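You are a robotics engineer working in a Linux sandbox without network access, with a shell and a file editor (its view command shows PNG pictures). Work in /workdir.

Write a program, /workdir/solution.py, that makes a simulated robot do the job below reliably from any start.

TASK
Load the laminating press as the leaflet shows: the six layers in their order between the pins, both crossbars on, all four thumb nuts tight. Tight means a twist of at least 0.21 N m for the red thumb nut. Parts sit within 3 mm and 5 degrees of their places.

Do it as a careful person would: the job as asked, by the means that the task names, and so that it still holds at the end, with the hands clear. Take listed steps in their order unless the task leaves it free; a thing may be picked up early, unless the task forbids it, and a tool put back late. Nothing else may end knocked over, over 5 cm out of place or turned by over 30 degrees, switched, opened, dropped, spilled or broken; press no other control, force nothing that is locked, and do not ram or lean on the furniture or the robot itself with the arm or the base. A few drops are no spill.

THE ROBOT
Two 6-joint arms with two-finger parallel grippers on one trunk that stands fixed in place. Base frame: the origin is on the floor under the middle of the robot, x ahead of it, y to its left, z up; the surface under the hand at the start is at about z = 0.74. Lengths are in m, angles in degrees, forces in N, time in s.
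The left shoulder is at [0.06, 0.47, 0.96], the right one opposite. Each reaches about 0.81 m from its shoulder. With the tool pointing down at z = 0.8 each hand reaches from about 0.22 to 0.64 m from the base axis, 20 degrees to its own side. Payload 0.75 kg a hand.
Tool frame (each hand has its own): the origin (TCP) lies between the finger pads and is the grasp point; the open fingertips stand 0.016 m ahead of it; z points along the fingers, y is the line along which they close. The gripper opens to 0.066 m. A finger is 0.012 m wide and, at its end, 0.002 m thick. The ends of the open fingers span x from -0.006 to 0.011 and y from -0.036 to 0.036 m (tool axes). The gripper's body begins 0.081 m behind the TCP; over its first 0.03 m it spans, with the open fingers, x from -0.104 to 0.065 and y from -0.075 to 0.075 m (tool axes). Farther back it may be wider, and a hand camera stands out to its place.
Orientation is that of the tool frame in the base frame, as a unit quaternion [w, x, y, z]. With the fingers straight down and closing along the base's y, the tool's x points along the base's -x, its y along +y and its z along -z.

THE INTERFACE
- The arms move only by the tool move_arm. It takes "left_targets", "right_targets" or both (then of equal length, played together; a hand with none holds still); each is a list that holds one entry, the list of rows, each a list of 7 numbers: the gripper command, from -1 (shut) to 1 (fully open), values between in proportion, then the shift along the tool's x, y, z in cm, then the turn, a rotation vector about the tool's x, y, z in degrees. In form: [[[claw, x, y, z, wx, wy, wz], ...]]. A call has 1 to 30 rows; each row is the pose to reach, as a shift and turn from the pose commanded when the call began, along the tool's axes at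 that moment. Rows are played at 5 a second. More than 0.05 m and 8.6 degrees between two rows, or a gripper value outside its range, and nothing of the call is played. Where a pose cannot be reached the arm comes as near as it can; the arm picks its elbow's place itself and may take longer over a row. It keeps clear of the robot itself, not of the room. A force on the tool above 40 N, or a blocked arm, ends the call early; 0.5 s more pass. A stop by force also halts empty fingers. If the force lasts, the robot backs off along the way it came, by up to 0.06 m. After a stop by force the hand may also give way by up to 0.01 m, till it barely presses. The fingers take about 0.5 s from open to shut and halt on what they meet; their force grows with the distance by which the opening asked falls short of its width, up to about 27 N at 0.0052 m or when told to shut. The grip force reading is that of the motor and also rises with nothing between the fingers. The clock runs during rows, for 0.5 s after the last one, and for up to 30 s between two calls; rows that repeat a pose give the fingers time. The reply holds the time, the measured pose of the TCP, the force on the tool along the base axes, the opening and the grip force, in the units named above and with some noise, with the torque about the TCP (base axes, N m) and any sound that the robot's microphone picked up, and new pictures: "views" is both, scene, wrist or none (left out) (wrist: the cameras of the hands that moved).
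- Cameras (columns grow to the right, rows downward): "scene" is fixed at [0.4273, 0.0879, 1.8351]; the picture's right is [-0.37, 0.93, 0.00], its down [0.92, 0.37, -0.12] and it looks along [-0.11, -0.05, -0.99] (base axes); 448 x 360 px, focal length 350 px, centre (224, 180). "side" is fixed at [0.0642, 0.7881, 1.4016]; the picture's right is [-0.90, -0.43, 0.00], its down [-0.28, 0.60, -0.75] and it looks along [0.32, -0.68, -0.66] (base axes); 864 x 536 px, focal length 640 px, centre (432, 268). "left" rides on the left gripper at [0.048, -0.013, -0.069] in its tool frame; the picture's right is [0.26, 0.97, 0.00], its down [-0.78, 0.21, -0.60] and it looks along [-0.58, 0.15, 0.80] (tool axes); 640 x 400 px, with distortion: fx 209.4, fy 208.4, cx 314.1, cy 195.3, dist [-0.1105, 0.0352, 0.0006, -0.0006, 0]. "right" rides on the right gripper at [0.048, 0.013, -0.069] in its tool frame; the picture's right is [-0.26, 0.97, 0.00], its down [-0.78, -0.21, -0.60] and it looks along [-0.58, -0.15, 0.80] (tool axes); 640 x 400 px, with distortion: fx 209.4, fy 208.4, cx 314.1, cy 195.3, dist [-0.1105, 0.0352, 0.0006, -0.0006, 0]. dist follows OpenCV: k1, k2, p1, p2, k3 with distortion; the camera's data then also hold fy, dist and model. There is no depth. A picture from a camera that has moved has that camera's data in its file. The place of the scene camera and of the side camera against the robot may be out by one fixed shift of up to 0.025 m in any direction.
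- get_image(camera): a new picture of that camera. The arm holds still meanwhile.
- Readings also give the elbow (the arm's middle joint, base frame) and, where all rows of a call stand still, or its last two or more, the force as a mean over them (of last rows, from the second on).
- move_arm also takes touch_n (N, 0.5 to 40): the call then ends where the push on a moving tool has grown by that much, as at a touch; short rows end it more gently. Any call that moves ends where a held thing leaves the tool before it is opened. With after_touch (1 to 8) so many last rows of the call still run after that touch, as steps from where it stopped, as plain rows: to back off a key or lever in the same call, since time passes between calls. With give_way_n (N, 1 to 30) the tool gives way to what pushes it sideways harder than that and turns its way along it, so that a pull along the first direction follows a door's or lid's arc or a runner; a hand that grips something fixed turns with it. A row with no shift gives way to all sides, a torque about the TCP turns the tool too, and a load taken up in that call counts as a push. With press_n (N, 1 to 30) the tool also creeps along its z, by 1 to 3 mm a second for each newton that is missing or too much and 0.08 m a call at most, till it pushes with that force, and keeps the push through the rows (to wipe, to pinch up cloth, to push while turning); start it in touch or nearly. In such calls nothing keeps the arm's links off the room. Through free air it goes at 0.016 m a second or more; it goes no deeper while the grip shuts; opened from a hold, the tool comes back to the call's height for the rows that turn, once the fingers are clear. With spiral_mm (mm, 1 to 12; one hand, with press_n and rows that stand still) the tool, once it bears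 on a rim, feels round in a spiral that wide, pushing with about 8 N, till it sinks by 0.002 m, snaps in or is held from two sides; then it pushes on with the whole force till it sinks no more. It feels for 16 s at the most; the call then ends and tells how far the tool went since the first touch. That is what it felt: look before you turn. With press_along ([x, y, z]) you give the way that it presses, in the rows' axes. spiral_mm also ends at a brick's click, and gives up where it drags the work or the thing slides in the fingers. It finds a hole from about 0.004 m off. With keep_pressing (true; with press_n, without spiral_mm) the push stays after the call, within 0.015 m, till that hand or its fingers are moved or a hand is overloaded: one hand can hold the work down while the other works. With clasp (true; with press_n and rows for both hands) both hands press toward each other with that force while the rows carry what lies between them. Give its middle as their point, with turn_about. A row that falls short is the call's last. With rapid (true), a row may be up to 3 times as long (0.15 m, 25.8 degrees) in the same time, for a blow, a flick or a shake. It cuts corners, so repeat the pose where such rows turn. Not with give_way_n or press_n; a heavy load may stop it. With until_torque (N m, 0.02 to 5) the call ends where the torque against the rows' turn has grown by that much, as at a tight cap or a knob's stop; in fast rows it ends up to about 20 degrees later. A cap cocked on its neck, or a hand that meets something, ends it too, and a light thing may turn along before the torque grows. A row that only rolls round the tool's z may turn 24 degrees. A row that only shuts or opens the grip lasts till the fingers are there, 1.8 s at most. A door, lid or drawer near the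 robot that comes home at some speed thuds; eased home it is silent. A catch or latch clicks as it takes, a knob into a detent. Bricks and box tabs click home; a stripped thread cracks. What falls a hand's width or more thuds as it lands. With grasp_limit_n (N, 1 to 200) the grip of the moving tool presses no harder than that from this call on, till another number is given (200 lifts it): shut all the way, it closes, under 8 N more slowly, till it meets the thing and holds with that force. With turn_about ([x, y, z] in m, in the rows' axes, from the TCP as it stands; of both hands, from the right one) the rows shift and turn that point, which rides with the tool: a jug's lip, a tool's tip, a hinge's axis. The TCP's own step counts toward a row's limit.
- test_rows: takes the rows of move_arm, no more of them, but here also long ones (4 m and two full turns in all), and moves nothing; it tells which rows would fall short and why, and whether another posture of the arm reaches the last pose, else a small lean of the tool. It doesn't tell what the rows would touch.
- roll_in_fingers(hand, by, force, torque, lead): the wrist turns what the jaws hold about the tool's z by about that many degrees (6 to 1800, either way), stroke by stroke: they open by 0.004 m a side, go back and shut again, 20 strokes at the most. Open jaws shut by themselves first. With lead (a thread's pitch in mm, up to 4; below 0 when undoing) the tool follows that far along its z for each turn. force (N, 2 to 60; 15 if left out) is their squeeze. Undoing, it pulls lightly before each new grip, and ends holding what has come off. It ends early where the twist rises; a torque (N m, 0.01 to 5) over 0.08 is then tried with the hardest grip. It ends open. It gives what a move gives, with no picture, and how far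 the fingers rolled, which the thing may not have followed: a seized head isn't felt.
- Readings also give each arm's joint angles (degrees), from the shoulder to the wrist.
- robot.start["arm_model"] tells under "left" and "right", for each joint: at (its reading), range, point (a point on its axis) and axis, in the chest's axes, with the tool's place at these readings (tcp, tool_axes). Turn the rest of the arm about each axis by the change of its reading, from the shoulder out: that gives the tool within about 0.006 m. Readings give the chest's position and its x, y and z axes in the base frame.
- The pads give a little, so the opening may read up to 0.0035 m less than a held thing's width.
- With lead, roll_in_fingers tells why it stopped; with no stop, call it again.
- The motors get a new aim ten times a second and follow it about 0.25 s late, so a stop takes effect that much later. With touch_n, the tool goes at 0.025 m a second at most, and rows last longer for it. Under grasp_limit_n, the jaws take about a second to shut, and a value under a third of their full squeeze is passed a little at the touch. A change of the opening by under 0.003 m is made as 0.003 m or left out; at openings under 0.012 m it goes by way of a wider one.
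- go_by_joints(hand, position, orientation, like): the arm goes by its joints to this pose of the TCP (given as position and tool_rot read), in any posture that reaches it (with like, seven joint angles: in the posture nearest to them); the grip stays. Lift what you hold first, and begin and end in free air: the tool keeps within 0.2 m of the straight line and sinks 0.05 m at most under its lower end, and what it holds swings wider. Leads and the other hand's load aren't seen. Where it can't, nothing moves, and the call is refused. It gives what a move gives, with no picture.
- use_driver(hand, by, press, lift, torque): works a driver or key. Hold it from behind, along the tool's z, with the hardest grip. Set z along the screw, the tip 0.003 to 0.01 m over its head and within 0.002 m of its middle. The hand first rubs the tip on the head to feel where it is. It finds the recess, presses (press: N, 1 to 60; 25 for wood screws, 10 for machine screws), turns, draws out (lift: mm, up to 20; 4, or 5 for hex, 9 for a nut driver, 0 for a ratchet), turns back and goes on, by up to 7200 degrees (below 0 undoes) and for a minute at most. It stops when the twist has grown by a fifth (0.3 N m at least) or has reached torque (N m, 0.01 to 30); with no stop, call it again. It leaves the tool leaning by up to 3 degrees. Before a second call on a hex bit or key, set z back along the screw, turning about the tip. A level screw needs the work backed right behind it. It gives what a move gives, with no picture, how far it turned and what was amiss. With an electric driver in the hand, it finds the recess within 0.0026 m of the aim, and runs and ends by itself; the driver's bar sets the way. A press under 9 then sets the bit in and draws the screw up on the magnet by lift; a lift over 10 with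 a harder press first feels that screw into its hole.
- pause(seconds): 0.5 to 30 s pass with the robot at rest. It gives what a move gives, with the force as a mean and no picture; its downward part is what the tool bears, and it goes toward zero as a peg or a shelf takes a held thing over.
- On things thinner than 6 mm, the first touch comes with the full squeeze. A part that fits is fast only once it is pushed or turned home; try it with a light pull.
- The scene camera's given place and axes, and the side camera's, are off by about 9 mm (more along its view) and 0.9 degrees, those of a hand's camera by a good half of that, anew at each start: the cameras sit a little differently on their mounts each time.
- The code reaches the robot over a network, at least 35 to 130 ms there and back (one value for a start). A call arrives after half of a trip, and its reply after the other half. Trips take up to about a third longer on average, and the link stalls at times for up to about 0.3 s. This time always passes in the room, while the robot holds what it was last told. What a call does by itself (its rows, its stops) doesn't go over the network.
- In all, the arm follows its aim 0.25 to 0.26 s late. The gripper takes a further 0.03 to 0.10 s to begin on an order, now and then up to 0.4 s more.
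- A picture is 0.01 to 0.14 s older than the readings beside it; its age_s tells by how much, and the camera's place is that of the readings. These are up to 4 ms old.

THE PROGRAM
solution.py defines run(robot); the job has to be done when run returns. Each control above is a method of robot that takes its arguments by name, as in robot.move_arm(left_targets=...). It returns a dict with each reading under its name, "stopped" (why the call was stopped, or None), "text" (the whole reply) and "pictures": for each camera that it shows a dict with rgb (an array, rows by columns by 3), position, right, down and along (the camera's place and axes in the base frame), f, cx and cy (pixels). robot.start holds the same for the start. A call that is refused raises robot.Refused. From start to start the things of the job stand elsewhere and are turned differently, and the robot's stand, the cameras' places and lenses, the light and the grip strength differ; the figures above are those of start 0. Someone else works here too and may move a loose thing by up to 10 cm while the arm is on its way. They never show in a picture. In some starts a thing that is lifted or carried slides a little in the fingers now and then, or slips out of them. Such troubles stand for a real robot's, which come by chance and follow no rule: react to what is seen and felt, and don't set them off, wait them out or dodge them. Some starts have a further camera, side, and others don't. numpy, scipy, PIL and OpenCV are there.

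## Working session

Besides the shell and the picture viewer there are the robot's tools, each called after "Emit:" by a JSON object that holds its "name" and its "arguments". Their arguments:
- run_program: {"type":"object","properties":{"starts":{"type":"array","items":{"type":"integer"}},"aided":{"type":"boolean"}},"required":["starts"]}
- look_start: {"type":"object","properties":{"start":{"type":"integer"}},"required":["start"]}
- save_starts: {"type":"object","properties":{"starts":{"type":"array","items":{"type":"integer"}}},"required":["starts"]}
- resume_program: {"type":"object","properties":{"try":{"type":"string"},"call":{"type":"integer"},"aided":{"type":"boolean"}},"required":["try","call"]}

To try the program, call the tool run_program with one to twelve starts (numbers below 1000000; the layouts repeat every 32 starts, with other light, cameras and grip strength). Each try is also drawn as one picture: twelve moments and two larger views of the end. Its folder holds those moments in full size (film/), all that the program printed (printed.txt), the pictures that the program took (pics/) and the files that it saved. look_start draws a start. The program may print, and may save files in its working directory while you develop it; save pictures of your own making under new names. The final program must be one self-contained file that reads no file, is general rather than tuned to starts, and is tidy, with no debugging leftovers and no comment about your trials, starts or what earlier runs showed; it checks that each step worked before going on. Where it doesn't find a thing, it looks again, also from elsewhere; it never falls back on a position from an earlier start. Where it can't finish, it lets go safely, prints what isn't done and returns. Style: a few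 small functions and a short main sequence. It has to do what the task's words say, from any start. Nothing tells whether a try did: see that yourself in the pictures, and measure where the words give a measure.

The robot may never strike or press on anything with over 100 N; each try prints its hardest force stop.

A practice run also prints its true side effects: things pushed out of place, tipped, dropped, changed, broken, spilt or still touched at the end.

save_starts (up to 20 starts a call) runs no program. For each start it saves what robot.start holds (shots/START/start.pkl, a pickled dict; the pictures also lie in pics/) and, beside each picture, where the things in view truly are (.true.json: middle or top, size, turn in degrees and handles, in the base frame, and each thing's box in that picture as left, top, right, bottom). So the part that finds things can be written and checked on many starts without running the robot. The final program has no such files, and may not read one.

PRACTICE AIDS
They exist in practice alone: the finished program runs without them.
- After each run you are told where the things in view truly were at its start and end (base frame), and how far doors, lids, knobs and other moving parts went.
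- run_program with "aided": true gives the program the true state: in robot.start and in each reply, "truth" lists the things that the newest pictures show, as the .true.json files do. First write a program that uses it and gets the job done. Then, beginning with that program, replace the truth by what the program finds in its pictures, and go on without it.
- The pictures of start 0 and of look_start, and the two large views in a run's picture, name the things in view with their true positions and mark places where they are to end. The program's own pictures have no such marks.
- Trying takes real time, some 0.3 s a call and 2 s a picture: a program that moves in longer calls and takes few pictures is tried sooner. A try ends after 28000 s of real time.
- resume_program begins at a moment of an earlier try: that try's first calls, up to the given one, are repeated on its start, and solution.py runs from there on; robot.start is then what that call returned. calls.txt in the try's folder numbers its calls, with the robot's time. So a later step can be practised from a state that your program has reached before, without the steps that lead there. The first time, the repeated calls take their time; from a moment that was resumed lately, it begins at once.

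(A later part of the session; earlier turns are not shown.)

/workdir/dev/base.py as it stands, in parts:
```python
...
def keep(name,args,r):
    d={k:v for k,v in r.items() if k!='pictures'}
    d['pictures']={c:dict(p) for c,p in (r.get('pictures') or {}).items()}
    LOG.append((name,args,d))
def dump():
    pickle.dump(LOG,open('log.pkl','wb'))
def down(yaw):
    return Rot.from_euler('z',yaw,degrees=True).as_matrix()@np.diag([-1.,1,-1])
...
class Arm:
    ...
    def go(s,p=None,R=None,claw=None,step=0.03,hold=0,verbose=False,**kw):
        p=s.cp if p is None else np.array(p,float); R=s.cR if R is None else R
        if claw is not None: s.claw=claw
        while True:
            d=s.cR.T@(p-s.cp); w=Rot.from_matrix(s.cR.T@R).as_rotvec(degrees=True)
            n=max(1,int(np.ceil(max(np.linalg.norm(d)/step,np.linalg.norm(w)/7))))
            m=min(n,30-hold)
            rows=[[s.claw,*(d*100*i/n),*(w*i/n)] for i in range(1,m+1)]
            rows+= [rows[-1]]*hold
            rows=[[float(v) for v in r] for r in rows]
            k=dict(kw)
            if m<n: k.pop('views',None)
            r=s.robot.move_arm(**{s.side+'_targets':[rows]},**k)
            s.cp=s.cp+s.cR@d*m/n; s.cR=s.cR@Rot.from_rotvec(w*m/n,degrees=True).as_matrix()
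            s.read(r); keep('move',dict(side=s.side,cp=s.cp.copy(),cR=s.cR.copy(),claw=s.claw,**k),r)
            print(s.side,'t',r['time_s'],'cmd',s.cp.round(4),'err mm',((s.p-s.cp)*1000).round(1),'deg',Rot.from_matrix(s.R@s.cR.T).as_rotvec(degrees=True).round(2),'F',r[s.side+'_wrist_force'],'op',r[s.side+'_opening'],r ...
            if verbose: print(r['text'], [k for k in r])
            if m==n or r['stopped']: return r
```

View /workdir/pics/a.png

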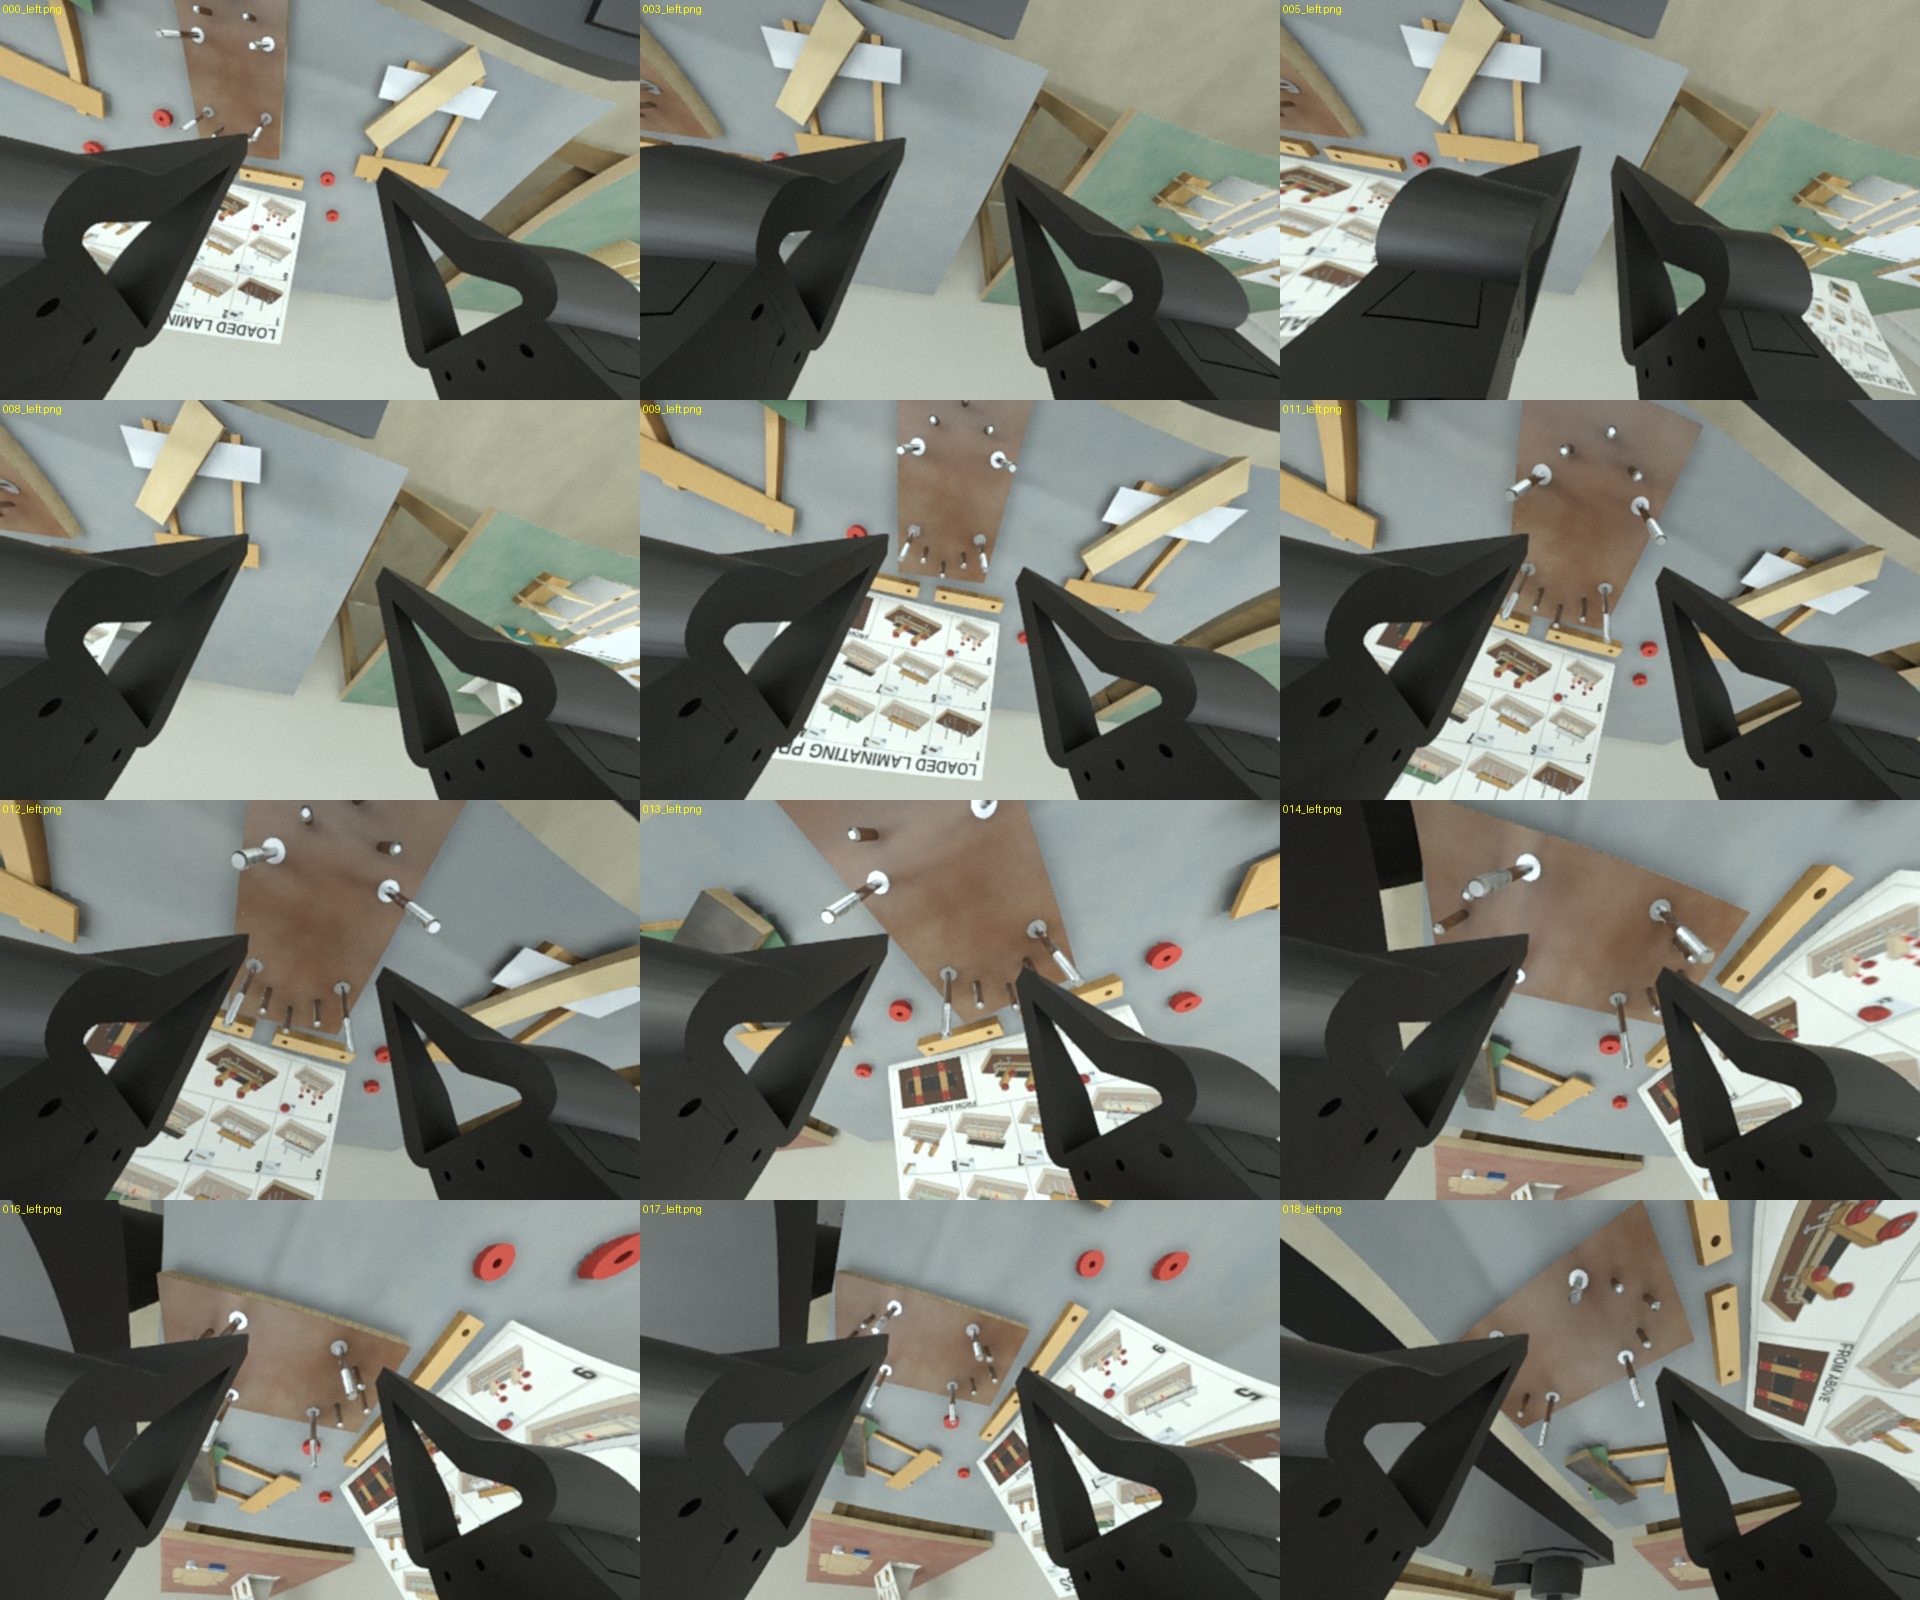

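```bash
cd /workdir; cat > dev/geo.py <<'E'
import pickle, numpy as np, cv2, json
from scipy.spatial.transform import Rotation as Rot
np.set_printoptions(precision=4,suppress=True,linewidth=170)
def rv(v): return cv2.Rodrigues(np.asarray(v,float))[0]
def logR(R): return Rot.from_matrix(R).as_rotvec()
def T(R=np.eye(3),p=(0,0,0)):
    M=np.eye(4); M[:3,:3]=R; M[:3,3]=p; return M
def rz(d): return rv([0,0,np.radians(d)])
def quat(q): return Rot.from_quat([q[1],q[2],q[3],q[0]]).as_matrix()
inv=np.linalg.inv
def ap(M,P): return np.asarray(P,float)@M[:3,:3].T+M[:3,3]
def ortho(R):
    u,_,v=np.linalg.svd(R); return u@v
def campose(p): return T(ortho(np.c_[p['right'],p['down'],p['along']]),p['position'])
def proj(p,Pc):
    Pc=np.asarray(Pc,float)
    x,y=Pc[...,0]/Pc[...,2],Pc[...,1]/Pc[...,2]
    k1,k2,p1,p2,k3=p.get('dist',[0]*5); r2=x*x+y*y; g=1+r2*(k1+r2*(k2+r2*k3))
    u=x*g+2*p1*x*y+p2*(r2+2*x*x); v=y*g+p1*(r2+2*y*y)+2*p2*x*y
    return np.stack([p['f']*u+p['cx'],p.get('fy',p['f'])*v+p['cy']],-1)
J=[0,1,3,4,5,6]
class Kin:
    def __init__(s,m,chest=(0,0,0.96)):
        s.at=np.array(m['at'])[J]; s.pt=np.array(m['point'])[J]+chest; s.ax=np.array(m['axis'])[J]
        s.ax/=np.linalg.norm(s.ax,axis=1)[:,None]
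        s.T0=T(ortho(np.array(m['tool_axes']).T),np.array(m['tcp'])+chest)
    def fk(s,q,jac=False):
        M=np.eye(4); A=[];P=[]
        for a,p,d in zip(s.ax,s.pt,np.radians(q-s.at)):
            A.append(M[:3,:3]@a);P.append(ap(M,p))
            R=rv(a*d); M=M@T(R,p-R@p)
        M=M@s.T0
        if jac:
            A=np.array(A);P=np.array(P)
            return M,np.r_[np.cross(A,M[:3,3]-P).T,A.T]
        return M
    def ik(s,G,q):
        q=np.array(q,float)
        for i in range(30):
            M,Jm=s.fk(q,True); e=np.r_[G[:3,3]-M[:3,3],logR(G[:3,:3]@M[:3,:3].T)]
            q+=np.degrees(np.linalg.solve(Jm,e))
            if np.abs(e).max()<1e-7: break
        return q
E
cat > dev/a1.py <<'E'
from geo import *
L=pickle.load(open('../runs/003_start0/log.pkl','rb'))
st=L[0][2]; K={s:Kin(st['arm_model'][s]) for s in('left','right')}
prev=None
for n,a,r in L[1:]:
    s=a['side'];q=np.array(r[s+'_joint angles'])[J]
    M=T(quat(r[s+'_tool_rot']),r[s+'_position'])
    qm=K[s].ik(M,q); qc=K[s].ik(T(a['cR'],a['cp']),q)
    print(s,'fk-read',((K[s].fk(q)[:3,3]-M[:3,3])*1000).round(1),'dq',(q-prev).round(0) if prev is not None else '','q-qc',(qm-qc).round(2))
    prev=q
    if s in r['pictures']:
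        X=inv(M)@campose(r['pictures'][s]); print('      cam in tool',X[:3,3]*1000,np.degrees(logR(X[:3,:3])))
for s in range(6):
    d=pickle.load(open(f'../shots/{s}/start.pkl','rb'))
    for h in('left','right'):
        p=d['pictures'][h];X=inv(T(quat(d[h+'_tool_rot']),d[h+'_position']))@campose(p)
        print(s,h,X[:3,3]*1000,np.degrees(logR(X[:3,:3])),p['f'],p['fy'],p['cx'],p['cy'],p['dist'],d['chest position'],d['arm_model'][h]['point'][1])
E
cd dev; python3 a1.py; cd ..; python3 -c "
from PIL import Image
a=Image.open('runs/003_start0/pics/012_left.png').crop((200,0,460,260)).resize((910,910),Image.BICUBIC)
b=Image.open('runs/003_start0/pics/014_left.png').crop((180,40,440,300)).resize((910,910),Image.BICUBIC)
W=Image.new('RGB',(1820,910));W.paste(a,(0,0));W.paste(b,(910,0));W.save('pics/a.png')"
```

```text
right fk-read [-0.2 -0.1 -0.1] dq  q-qc [-1.15 -0.28  1.19  0.95 -0.24 -1.28]
left fk-read [-0.2 -0.2  0. ] dq [ 1. -0. -0.  0.  0.  1.] q-qc [-0.65 -0.77  0.83  0.98 -0.02 -0.65]
      cam in tool [ 47.981  -13.6174 -69.8802] [-31.1209 -23.9648  72.5084]
left fk-read [-0.2  0.2 -0.2] dq [-0.  0.  0.  0. -0. -0.] q-qc [-0.96 -0.72  0.76  0.98  0.01 -0.85]
      cam in tool [ 48.2094 -13.8158 -69.5775] [-31.1411 -23.9863  72.463 ]
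left fk-read [-0.4  0.1 -0.2] dq [0. 0. 0. 0. 0. 0.] q-qc [-0.9  -0.78  0.8   0.92 -0.12 -0.79]
      cam in tool [ 48.0707 -13.7763 -69.5999] [-31.0362 -23.997   72.4504]
left fk-read [-0.3  0.1 -0.2] dq [ 0.  0.  0.  0. -0.  0.] q-qc [-0.91 -0.73  0.77  0.92 -0.14 -0.8 ]
      cam in tool [ 47.8697 -13.6781 -69.6997] [-31.1315 -24.0535  72.431 ]
left fk-read [-0.3  0.2 -0.3] dq [0. 0. 0. 0. 0. 0.] q-qc [-0.85 -0.64  0.75  0.87 -0.1  -0.74]
      cam in tool [ 47.9096 -13.5761 -69.5047] [-31.1247 -24.1088  72.412 ]
left fk-read [-0.3  0.2 -0.2] dq [0. 0. 0. 0. 0. 0.] q-qc [-0.85 -0.64  0.77  0.87 -0.12 -0.74]
      cam in tool [ 47.909  -13.5775 -69.6047] [-31.1251 -24.1045  72.413 ]
left fk-read [-0.1  0.  -0.2] dq [ 81.  59. -60.  -1.   1.  81.] q-qc [-0.17 -0.68  1.15 -0.03 -0.63 -0.18]
      cam in tool [ 47.7607 -13.7393 -69.6683] [-31.1051 -24.0314  72.4147]
left fk-read [ 0.4  0.1 -0.5] dq [  3.   0.  16.  -0. -15.  12.] q-qc [-0.04  0.72 -0.81 -0.25  0.61  0.08]
      cam in tool [ 47.9986 -13.6192 -69.4771] [-31.1612 -23.9443  72.4168]
left fk-read [-0.1 -0.   0.1] dq [-2.  5. -4.  0. -2. -2.] q-qc [ 0.11 -0.42  0.42 -0.22  0.4   0.23]
      cam in tool [ 48.0567 -14.0523 -69.6446] [-31.1052 -23.9579  72.3883]
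left fk-read [-0.2 -0.6 -0.2] dq [ -2.   1.  -2.   0.   0. -51.] q-qc [ 0.03 -0.42  0.46 -0.04 -0.3   0.42]
      cam in tool [ 47.9155 -13.609  -69.5063] [-31.1177 -24.0892  72.4534]
left fk-read [-0.2 -0.2 -0.6] dq [ -2.  -4.   9.  -0.  -4. -43.] q-qc [ 0.09  1.82 -0.62 -0.02  0.21  0.43]
      cam in tool [ 47.5837 -13.874  -69.2135] [-31.2124 -23.9861  72.4402]
left fk-read [-0.4  0.1 -0. ] dq [ -5. -11.  11.   0.  -1.  -5.] q-qc [ 0.08  1.54 -0.74  0.03  0.12  0.4 ]
      cam in tool [ 48.0802 -13.6467 -69.5396] [-31.1554 -24.0849  72.4517]
left fk-read [0.  0.2 0. ] dq [-0. -4. -9.  0. 13. -0.] q-qc [-0.12  1.24  0.93  0.12 -0.57 -0.05]
      cam in tool [ 47.9711 -13.8114 -69.9138] [-31.1405 -23.9863  72.4698]
left fk-read [-0.2 -0.1 -0.3] dq [  0.  18. -16.   0.  -3. -49.] q-qc [-0.05 -0.68  0.78  0.05  0.15  0.1 ]
      cam in tool [ 47.831  -13.528  -69.3458] [-31.2044 -24.0408  72.3981]
left fk-read [ 0.3 -0.   0.5] dq [  2.   6. -11.   0.   4. -39.] q-qc [-0.3  -0.24  0.01  0.06  0.14  0.45]
      cam in tool [ 47.865  -13.3433 -69.7349] [-31.162 -23.95   72.53 ]
left fk-read [ 0.2 -0.   0.1] dq [  4.  -5.  12.  -0.  -6. 114.] q-qc [-0.28  1.77 -0.5  -0.05  0.27 -0.68]
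      cam in tool [ 47.8362 -13.8166 -69.6204] [-31.1463 -24.0486  72.4248]
left fk-read [-0.1 -0.2  0.2] dq [  5.   6. -13.   0.   6. 115.] q-qc [-0.35 -0.29  0.16 -0.11  0.12 -0.54]
      cam in tool [ 47.9873 -13.6176 -69.4757] [-31.0884 -24.0187  72.454 ]
left fk-read [-0.1 -0.2 -0.2] dq [-1.  3. -6.  0.  3. 47.] q-qc [ 0.06 -0.2   0.06 -0.11  0.17 -0.5 ]
      cam in tool [ 48.3494 -13.847  -69.6423] [-31.2054 -23.9823  72.4651]
0 left [ 48.128  -13.6009 -69.3561] [-31.1288 -23.9559  72.4162] 209.4 208.4 314.1 195.3 [-0.1105  0.0352  0.0006 -0.0006  0.    ] [0.0002, 0.0001, 0.96] [0.06, 0.47, 0.0]
0 right [ 46.2136  12.0728 -68.8738] [-25.6583 -33.4259 100.8426] 209.4 208.4 314.1 195.3 [-0.1105  0.0352  0.0006 -0.0006  0.    ] [0.0002, 0.0001, 0.96] [0.06, -0.47, 0.0]
1 left [ 48.0702 -13.7369 -69.6344] [-31.1716 -23.9449  72.4352] 209.4 208.4 314.1 195.3 [-0.1105  0.0352  0.0006 -0.0006  0.    ] [-0.0001, -0.0, 0.9602] [0.06, 0.47, 0.0]
1 right [ 46.4925  12.3357 -69.5228] [-25.6457 -33.4911 100.8272] 209.4 208.4 314.1 195.3 [-0.1105  0.0352  0.0006 -0.0006  0.    ] [-0.0001, -0.0, 0.9602] [0.06, -0.47, 0.0]
2 left [ 47.0865 -13.5762 -68.5004] [-31.1333 -23.9974  72.3942] 209.4 208.4 314.1 195.3 [-0.1105  0.0352  0.0006 -0.0006  0.    ] [0.0, -0.0001, 0.96] [0.06, 0.47, 0.0]
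2 right [ 46.5527  12.2709 -68.982 ] [-25.7658 -33.4618 100.6946] 209.4 208.4 314.1 195.3 [-0.1105  0.0352  0.0006 -0.0006  0.    ] [0.0, -0.0001, 0.96] [0.06, -0.47, 0.0]
3 left [ 47.9582 -13.6022 -69.6581] [-31.2404 -24.0225  72.3717] 209.4 208.4 314.1 195.3 [-0.1105  0.0352  0.0006 -0.0006  0.    ] [-0.0, -0.0002, 0.9599] [0.06, 0.47, 0.0]
3 right [ 46.2292  12.1991 -69.1573] [-25.5854 -33.3779 100.8067] 209.4 208.4 314.1 195.3 [-0.1105  0.0352  0.0006 -0.0006  0.    ] [-0.0, -0.0002, 0.9599] [0.06, -0.47, 0.0]
4 left [ 47.8985 -13.6618 -69.6935] [-31.1161 -24.0059  72.335 ] 209.4 208.4 314.1 195.3 [-0.1105  0.0352  0.0006 -0.0006  0.    ] [0.0001, 0.0, 0.9602] [0.06, 0.47, 0.0]
4 right [ 46.2694  12.1754 -69.2147] [-25.6991 -33.3468 100.7768] 209.4 208.4 314.1 195.3 [-0.1105  0.0352  0.0006 -0.0006  0.    ] [0.0001, 0.0, 0.9602] [0.06, -0.47, 0.0]
5 left [ 48.1303 -13.6582 -69.6854] [-31.1985 -23.8064  72.4399] 209.4 208.4 314.1 195.3 [-0.1105  0.0352  0.0006 -0.0006  0.    ] [-0.0, 0.0, 0.96] [0.06, 0.47, 0.0]
5 right [ 46.3704  12.1841 -69.032 ] [-25.7131 -33.3044 100.7937] 209.4 208.4 314.1 195.3 [-0.1105  0.0352  0.0006 -0.0006  0.    ] [-0.0, 0.0, 0.96] [0.06, -0.47, 0.0]
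```

View /workdir/pics/a.png

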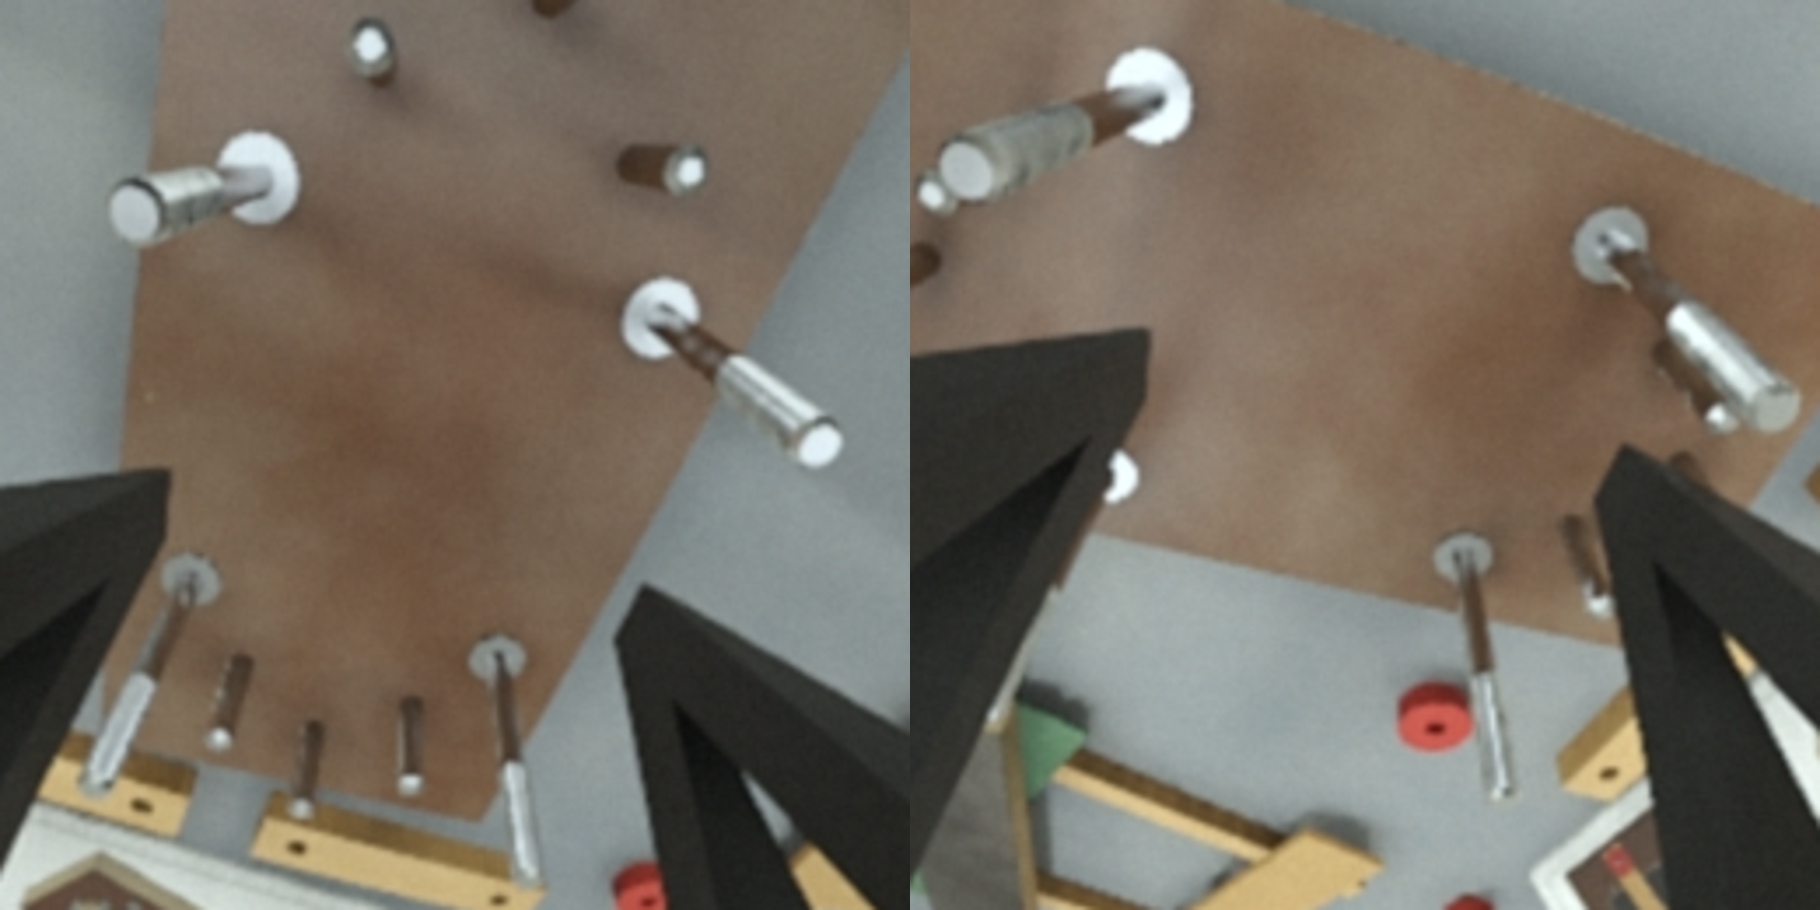

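```bash
cd /workdir/dev; cat > a2.py <<'E'
from geo import *
from scipy.optimize import least_squares
L=pickle.load(open('../runs/003_start0/log.pkl','rb'))
side=L[0][2]['pictures']['side']
def hp(n):
    p=json.load(open(f'../runs/003_start0/pics/{n}_left.json'));return p
B=T(rz(9),[0.347,0.044,0.77])
def pts(g):
    sx,sy,sh,px,py,ph,ex,th=g
    return dict(C=lambda a,b:(.135*a,.075*b,0),D=lambda a,b:(.135*a,.075*b,-th),W=lambda a,b:(sx*a,sy*b,0.0015),S=lambda a,b:(sx*a,sy*b,sh),P=lambda a,b:((px if b else ex)*a,py*b,ph),Q=lambda a,b:((px if b else ex)*a,py*b,0))
obs=[(side,(160,0),4,[('C',1,-1,1002,746),('C',-1,-1,1630,850),('C',-1,1,1575,1087),('C',1,1,883,956),('D',-1,1,1568,1136),('D',1,1,885,1006),('W',1,-1,1165,805),('W',-1,-1,1426,849),('W',-1,1,1375,1001),('W',1,1,1096,949),('S',1,-1,1169,626),('S',-1,-1,1445,665),('S',-1,1,1391,819),('S',1,1,1098,762),('P',1,0,1012,777),('P',1,1,1041,827),('P',1,-1,1087,745),('P',-1,1,1467,902),('P',-1,0,1537,864),('P',-1,-1,1496,813),('Q',1,0,1013,856),('Q',1,1,1042,907),('Q',-1,1,1458,983),('Q',-1,0,1527,945)]),
(hp('012'),(200,0),3.5,[('W',-1,-1,258,177),('W',-1,1,661,318),('W',1,-1,190,579),('W',1,1,497,658),('S',-1,-1,135,212),('S',-1,1,819,445),('S',1,-1,96,785),('S',1,1,527,880),('P',-1,-1,370,43),('P',-1,1,690,170),('P',1,-1,218,738),('P',1,0,303,808),('P',1,1,409,785),('C',1,1,484,820)]),
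(hp('014'),(180-260,40),3.5,[('W',-1,1,1149,96),('W',1,1,1611,246),('W',1,-1,1463,555),('S',-1,1,966,171),('S',1,1,1773,409),('S',1,-1,1502,795),('P',-1,1,933,192),('P',1,-1,1598,607)])]
def res(x):
    P=pts(x[:8]);r=[]
    for i,(p,o,s,ob) in enumerate(obs):
        d=x[8+6*i:14+6*i]; C=campose(p); C=T(rv(d[3:])@C[:3,:3],C[:3,3]+d[:3])
        X=np.array([P[k](a,b) for k,a,b,_,_ in ob]); uv=np.array([o_[3:] for o_ in ob])/s+o-0.5
        r.append((proj(p,ap(inv(C)@B,X))-uv).ravel())
    return np.concatenate(r)
o=least_squares(res,np.r_[.055,.05,.09,.08,.03,.04,.105,.03,np.zeros(18)],loss='soft_l1')
print(o.x[:8]*1000,np.std(o.fun));d=o.x[8:].reshape(-1,6);print(d[:,:3]*1000,np.degrees(d[:,3:]))
E
python3 a2.py
```

```text
[ 55.3375  50.1966  88.6823  83.2288  29.7195  39.1988 104.8166  25.8624] 0.36524746527617624
[[-6.8328 14.8191 -5.2761]
 [-5.8949 -6.1267  2.9404]
 [-5.7183 -3.8237  3.2808]] [[ 0.0299 -0.2737  0.3753]
 [-0.4621 -2.6169  2.0723]
 [-1.6748 -2.1872  2.0085]]
```

```bash
cd /workdir; cat dev/base.py > solution.py; cat >> solution.py <<'E'
def run(robot):
    L,R=Arm(robot,'left'),Arm(robot,'right')
    keep('start',{},robot.start)
    try:
        R.go([0.25,-0.55,1.05],down(0))
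        p=np.array([0.35,0.05,0.93])
        L.go(p,down(0))
        for i in range(4): L.go(hold=2)
        for ax in (2,0,1):
            for d in list(range(2,22,2))+list(range(18,-22,-2))+list(range(-18,2,2)):
                q=p.copy(); q[ax]+=d/1000
                L.go(q)
        for dz in (0.05,-0.03,0.02,-0.02,0.01,-0.01,0.005,-0.005):
            L.go(p+[0,0,dz],step=0.003)
            L.go(hold=5)
    finally: dump()
E
```

```text
(no output)
```

Emit:
{"name": "run_program", "arguments": {"starts": [0]}}

```text
start 0: the program ran to its end; ended at 154 s after 142 calls; force stops 0; side effects: none; picture: runs/004_start0/film.png
truly, at the start (base frame, m): press bed middle [0.347, 0.044, 0.8], turned 9.0 degrees; cork pad middle [0.428, 0.392, 0.756], turned -82.0 degrees; green backing strip middle [0.273, -0.25, 0.755], turned -104.0 degrees; plywood core middle [0.292, 0.344, 0.763], turned 150.0 degrees; white laminate strip middle [0.27, 0.37, 0.755], turned -82.0 degrees; cork pad middle [0.433, -0.29, 0.756], turned -104.0 degrees; black caul middle [0.285, -0.252, 0.765], turned 102.0 degrees; beech crossbar middle [0.528, 0.132, 0.749], turned -86.0 degrees; beech crossbar middle [0.538, -0.037, 0.749], turned -88.0 degrees; red thumb nut middle [0.595, 0.295, 0.749], turned 92.0 degrees; red thumb nut middle [0.494, 0.248, 0.749], turned 86.0 degrees; red thumb nut middle [0.451, -0.089, 0.749], turned -55.0 degrees; red thumb nut middle [0.561, -0.246, 0.749], turned -83.0 degrees; batten rest middle [0.349, 0.381, 0.747], turned -82.0 degrees; batten rest middle [0.355, -0.271, 0.747], turned -104.0 degrees; leaflet middle [0.671, 0.011, 0.873], turned -90.0 degrees
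truly, at the end (base frame, m): press bed middle [0.347, 0.044, 0.8], turned 9.0 degrees; cork pad middle [0.428, 0.392, 0.756], turned -82.0 degrees; green backing strip middle [0.273, -0.25, 0.755], turned -104.0 degrees; plywood core middle [0.292, 0.344, 0.763], turned 150.0 degrees; white laminate strip middle [0.27, 0.37, 0.755], turned -82.0 degrees; cork pad middle [0.433, -0.29, 0.756], turned -104.0 degrees; black caul middle [0.285, -0.252, 0.765], turned 102.0 degrees; beech crossbar middle [0.528, 0.132, 0.749], turned -86.0 degrees; beech crossbar middle [0.538, -0.037, 0.749], turned -88.0 degrees; red thumb nut middle [0.595, 0.295, 0.749], turned 92.0 degrees; red thumb nut middle [0.494, 0.248, 0.749], turned 86.0 degrees; red thumb nut middle [0.451, -0.089, 0.749], turned -55.0 degrees; red thumb nut middle [0.561, -0.246, 0.749], turned -83.0 degrees; leaflet middle [0.671, 0.011, 0.873], turned -90.0 degrees; batten rest middle [0.355, -0.271, 0.747], turned -104.0 degrees; batten rest middle [0.349, 0.381, 0.747], turned -82.0 degrees
r mm [ -1.6  -0.9 -14.9] deg [1.49 0.92 0.23] F [8.8, -13.4, 0.8] op 0.0661 0.1 None
left t 110.8 cmd [0.35  0.044 0.93 ] err mm [ -1.3  -0.9 -14.2] deg [1.49 1.03 0.23] F [8.8, -14.2, 0.8] op 0.0661 0.0 None
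left t 111.7 cmd [0.35  0.046 0.93 ] err mm [ -1.3  -1.2 -13.8] deg [1.49 0.92 0.23] F [9.1, -14.4, 1.1] op 0.0661 0.0 None
left t 112.7 cmd [0.35  0.048 0.93 ] err mm [ -0.6  -1.2 -13.9] deg [1.49 0.92 0.23] F [8.8, -14.4, 0.3] op 0.0661 0.1 None
left t 113.5 cmd [0.35 0.05 0.93] err mm [ -1.   -1.7 -13.8] deg [1.49 0.92 0.11] F [8.5, -14.0, 0.1] op 0.0661 0.1 None
left t 117.6 cmd [0.35 0.05 0.98] err mm [ -1.4   0.1 -18.6] deg [1.83 1.15 0.11] F [-1.2, 1.0, -6.4] op 0.0661 0.1 None
left t 119.4 cmd [0.35 0.05 0.98] err mm [ -1.4   0.1 -18.4] deg [1.83 1.15 0.11] F [-1.0, 0.8, -6.8] op 0.0661 0.0 None
left t 125.4 cmd [0.35 0.05 0.9 ] err mm [ 0.4 -2.1  5.6] deg [-0.34 -0.34  0.11] F [2.2, -3.1, 3.5] op 0.0661 0.1 None
left t 127.3 cmd [0.35 0.05 0.9 ] err mm [ 0.3 -1.8  4.7] deg [-0.34 -0.34  0.11] F [0.3, -1.1, 2.6] op 0.0661 0.0 None
left t 131.4 cmd [0.35 0.05 0.95] err mm [ -1.6   1.3 -18.5] deg [1.83 1.26 0.23] F [-0.4, 1.8, -5.6] op 0.0661 0.1 None
left t 133.2 cmd [0.35 0.05 0.95] err mm [ -1.6   1.3 -18.5] deg [1.83 1.26 0.23] F [-1.1, 2.2, -4.8] op 0.0661 0.1 None
left t 136.7 cmd [0.35 0.05 0.91] err mm [-0.2 -1.1 -0.3] deg [0.23 0.11 0.11] F [4.6, -5.6, 3.8] op 0.0661 0.0 None
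left t 138.5 cmd [0.35 0.05 0.91] err mm [-0.4 -0.7 -0.9] deg [0.23 0.11 0.11] F [5.4, -6.7, 1.0] op 0.0661 0.1 None
left t 141.3 cmd [0.35 0.05 0.94] err mm [ -1.3   1.  -15.1] deg [1.49 1.03 0.23] F [-2.0, 3.3, -5.7] op 0.0661 0.1 None
left t 143.2 cmd [0.35 0.05 0.94] err mm [ -1.3   1.  -15. ] deg [1.49 1.03 0.23] F [-3.1, 3.2, -4.7] op 0.0661 0.1 None
left t 145.3 cmd [0.35 0.05 0.92] err mm [ 0.2 -1.4 -2.4] deg [0.46 0.23 0.23] F [4.2, -7.2, 2.6] op 0.0661 0.0 None
left t 147.1 cmd [0.35 0.05 0.92] err mm [ 0.2 -1.4 -2.5] deg [0.46 0.23 0.23] F [4.5, -8.6, 1.7] op 0.0661 0.0 None
left t 149.0 cmd [0.35  0.05  0.935] err mm [ -1.3   1.2 -13.8] deg [1.26 0.8  0.23] F [-3.0, 4.3, -5.7] op 0.0661 0.0 None
left t 150.8 cmd [0.35  0.05  0.935] err mm [ -1.3   1.2 -13.6] deg [1.38 0.92 0.23] F [-2.6, 4.2, -4.5] op 0.0661 0.0 None
left t 152.3 cmd [0.35  0.05  0.925] err mm [-0.2 -0.7 -5.5] deg [0.8  0.46 0.23] F [5.7, -9.9, 2.2] op 0.0661 0.0 None
left t 154.1 cmd [0.35  0.05  0.925] err mm [-0.3 -0.6 -5.6] deg [0.8  0.46 0.23] F [6.6, -9.5, 2.7] op 0.0661 0.1 None
```

```bash
cd /workdir/dev; python3 -c "import matplotlib" ; cat > plot.py <<'E'
import numpy as np, cv2
COL=[(200,0,0),(0,150,0),(0,0,220),(200,120,0),(150,0,150),(0,150,150)]
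def plots(panels,out='/workdir/pics/a.png',w=1500,h=190):
    ims=[]
    for title,series in panels:
        im=np.full((h,w,3),255,np.uint8)
        lo=min(np.nanmin(s) for s in series);hi=max(np.nanmax(s) for s in series)
        Y=lambda v:h-8-(v-lo)/(hi-lo+1e-9)*(h-16)
        if lo<0<hi: cv2.line(im,(0,int(Y(0))),(w,int(Y(0))),(200,200,200))
        for s,c in zip(series,COL):
            P=np.c_[np.linspace(50,w-5,len(s)),Y(np.array(s))].astype(np.int32)
            cv2.polylines(im,[P],False,c,1,cv2.LINE_AA)
            for p in P: cv2.circle(im,tuple(int(v) for v in p),2,c,-1)
        for t,y in((f'{hi:.2f}',12),(f'{lo:.2f}',h-4),(title,h//2)): cv2.putText(im,t,(0,y),0,0.4,(0,0,0))
        im[-1]=0; ims.append(im)
    cv2.imwrite(out,np.vstack(ims)[...,::-1])
E
cat > a3.py <<'E'
from geo import *
from plot import plots
L=pickle.load(open('../runs/004_start0/log.pkl','rb'))
st=L[0][2]; K={s:Kin(st['arm_model'][s]) for s in('left','right')}
Q=[];C=[];TA=[]
for n,a,r in L[2:]:
    s=a['side'];q=np.array(r[s+'_joint angles'])[J]
    M=T(quat(r[s+'_tool_rot']),r[s+'_position'])
    qm=K[s].ik(M,q); qc=K[s].ik(T(a['cR'],a['cp']),q)
    Q.append(qm);C.append(qc);TA.append(K[s].fk(qm,True)[1].T@np.r_[r[s+'_wrist_force'],r[s+'_ft_torque']])
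Q=np.array(Q);C=np.array(C);TA=np.array(TA)
plots([(f'q{j+1}',[Q[:,j],C[:,j]]) for j in range(6)]+[('err',list((Q-C).T))])
for j in range(6): print(j,np.polyfit(np.radians(Q-C)[:,j],TA[:,j],1),np.corrcoef((Q-C)[:,j],TA[:,j])[0,1],TA[:,j].min(),TA[:,j].max())
E
python3 a3.py
```

```text
0 [65.0322 -0.0354] 0.5266244855252473 -0.9650800000000019 0.7567700000000002
1 [-20.6188   0.5478] -0.19552767186350067 -2.4086217192457027 3.193888913802605
2 [323.0242   1.3901] 0.922293255310497 -4.397496847819122 4.548120930683942
3 [-11.7296   0.0429] -0.06278671489806788 -0.29525524085816096 0.38086673157716794
4 [-325.0358    1.5397] -0.7877708170022409 -3.1115650578749334 2.9624663680880956
5 [ 4.8974 -0.0096] 0.5757597926769719 -0.053092205994760854 0.07795770676710777Traceback (most recent call last):
  File "<string>", line 1, in <module>
    import matplotlib
ModuleNotFoundError: No module named 'matplotlib'
```

View /workdir/pics/a.png

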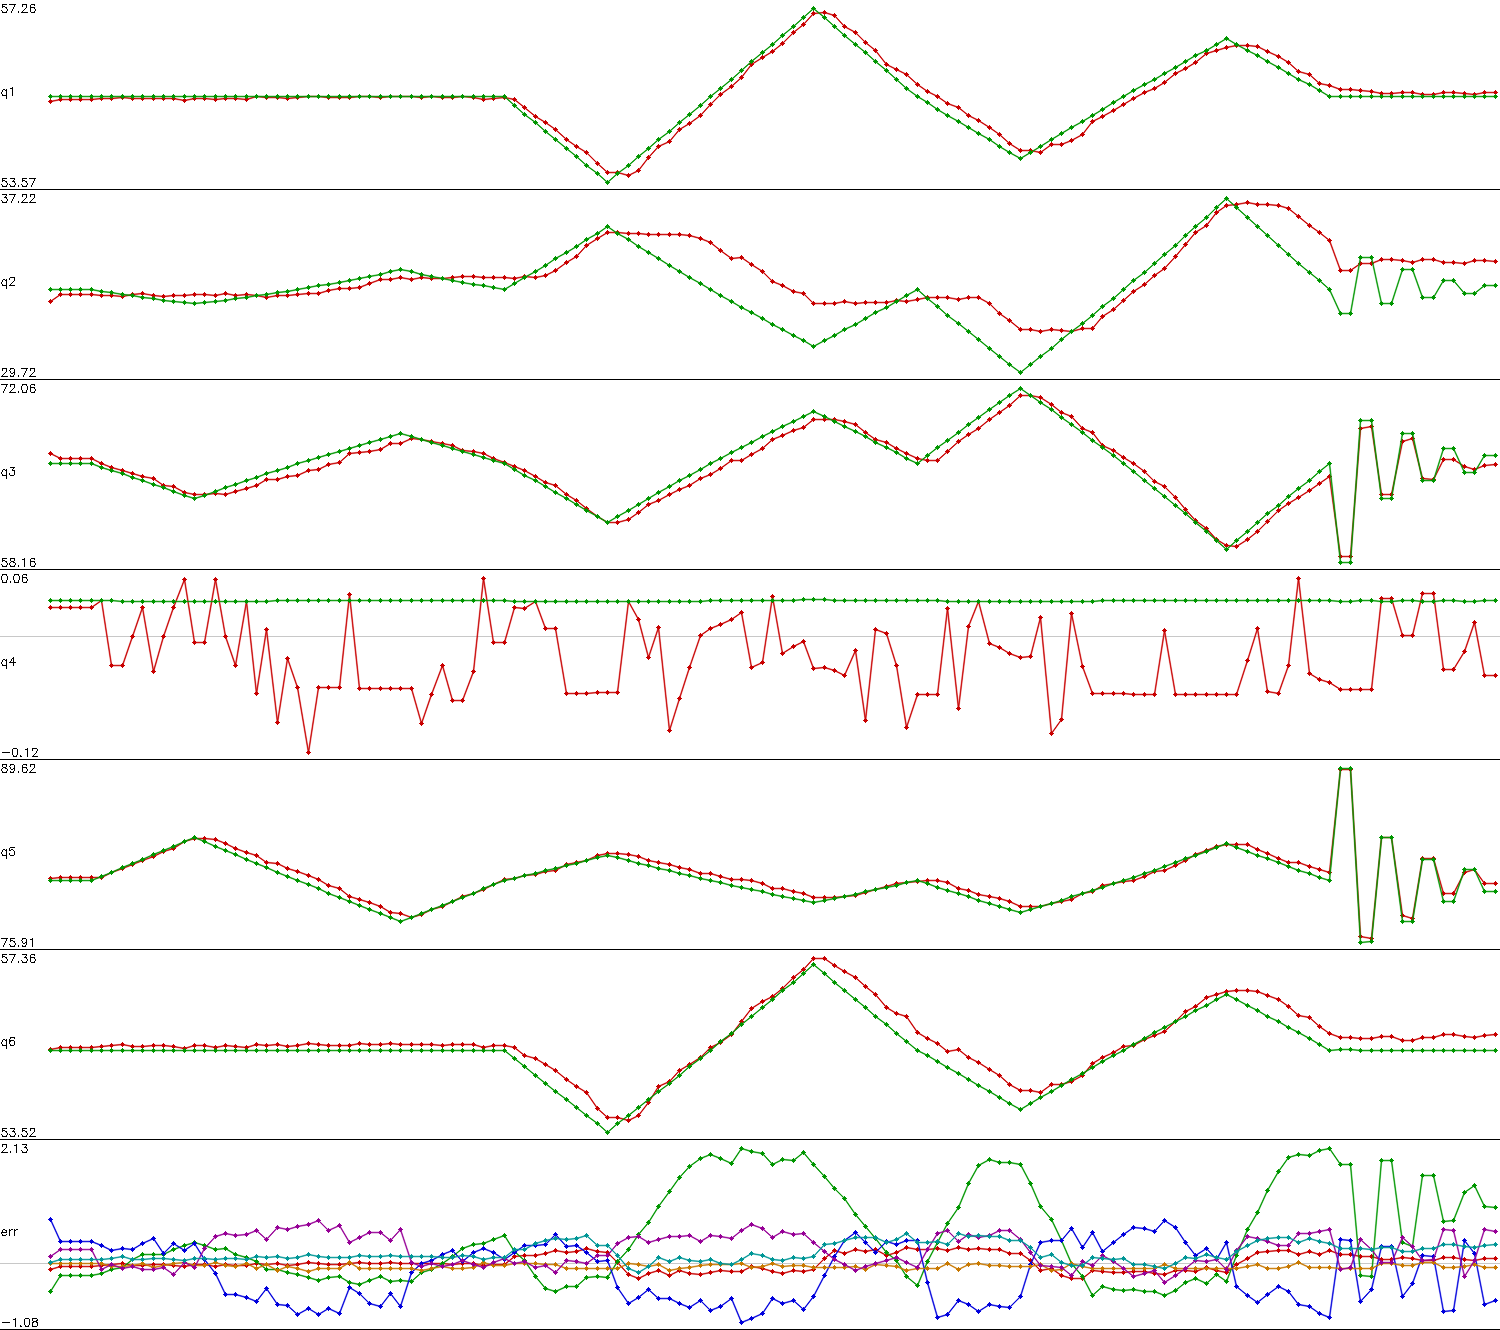

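```bash
cd /workdir; sed -i 's/^            print(s.side/            if r["stopped"]: print(s.side/' dev/base.py; cat dev/base.py > solution.py; cat >> solution.py <<'E'
def run(robot):
    L,R=Arm(robot,'left'),Arm(robot,'right')
    keep('start',{},robot.start)
    tr=robot.start['truth']
    tr=tr['things'] if isinstance(tr,dict) else tr
    bed=[t for t in tr if t['name']=='press bed'][0]
    c=np.array(bed['centre']); rng=np.random.default_rng(1)
    try:
        R.go([0.15,-0.75,1.05],down(-60))
        L.go([0.15,0.75,1.05],down(60),views='both')
        for A,sg in((L,1),(R,-1)):
            for claw in (0.5,-0.1,1): A.go(claw=claw,hold=2,views='wrist')
            A.go([0.35,0.45*sg,1.0],down(-60*sg),views='wrist')
            for p in([0.3,0.3*sg,0.92],[0.5,0.35*sg,0.9],[0.6,0.3*sg,0.9],[0.26,0.4*sg,0.9],[0.42,0.3*sg,0.87]):
                A.go(p,down(np.degrees(np.arctan2(c[1]-p[1],c[0]-p[0]))),views='wrist',hold=1)
            A.go([0.4,0.3*sg,0.95])
            for i in range(18):
                yaw=-sg*50+rng.uniform(-120,120)
                z=rng.choice([0.90,0.92,0.97,1.02])
                Rm=down(yaw)
                if z>0.95: Rm=Rm@Rot.from_rotvec(rng.uniform(-18,18,3)*[1,1,0],degrees=True).as_matrix()
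                p=np.r_[c[:2]+rng.uniform(-0.04,0.04,2),0.77]-Rm[:,2]*(z-0.77)
                if z<0.95: p[2]=z
                A.go(p,Rm,views='wrist',hold=1)
            A.go([0.35,0.45*sg,1.05],down(0))
            A.go([0.15,0.75*sg,1.05],down(60*sg))
    finally: dump()
E
```

```text
(no output)
```

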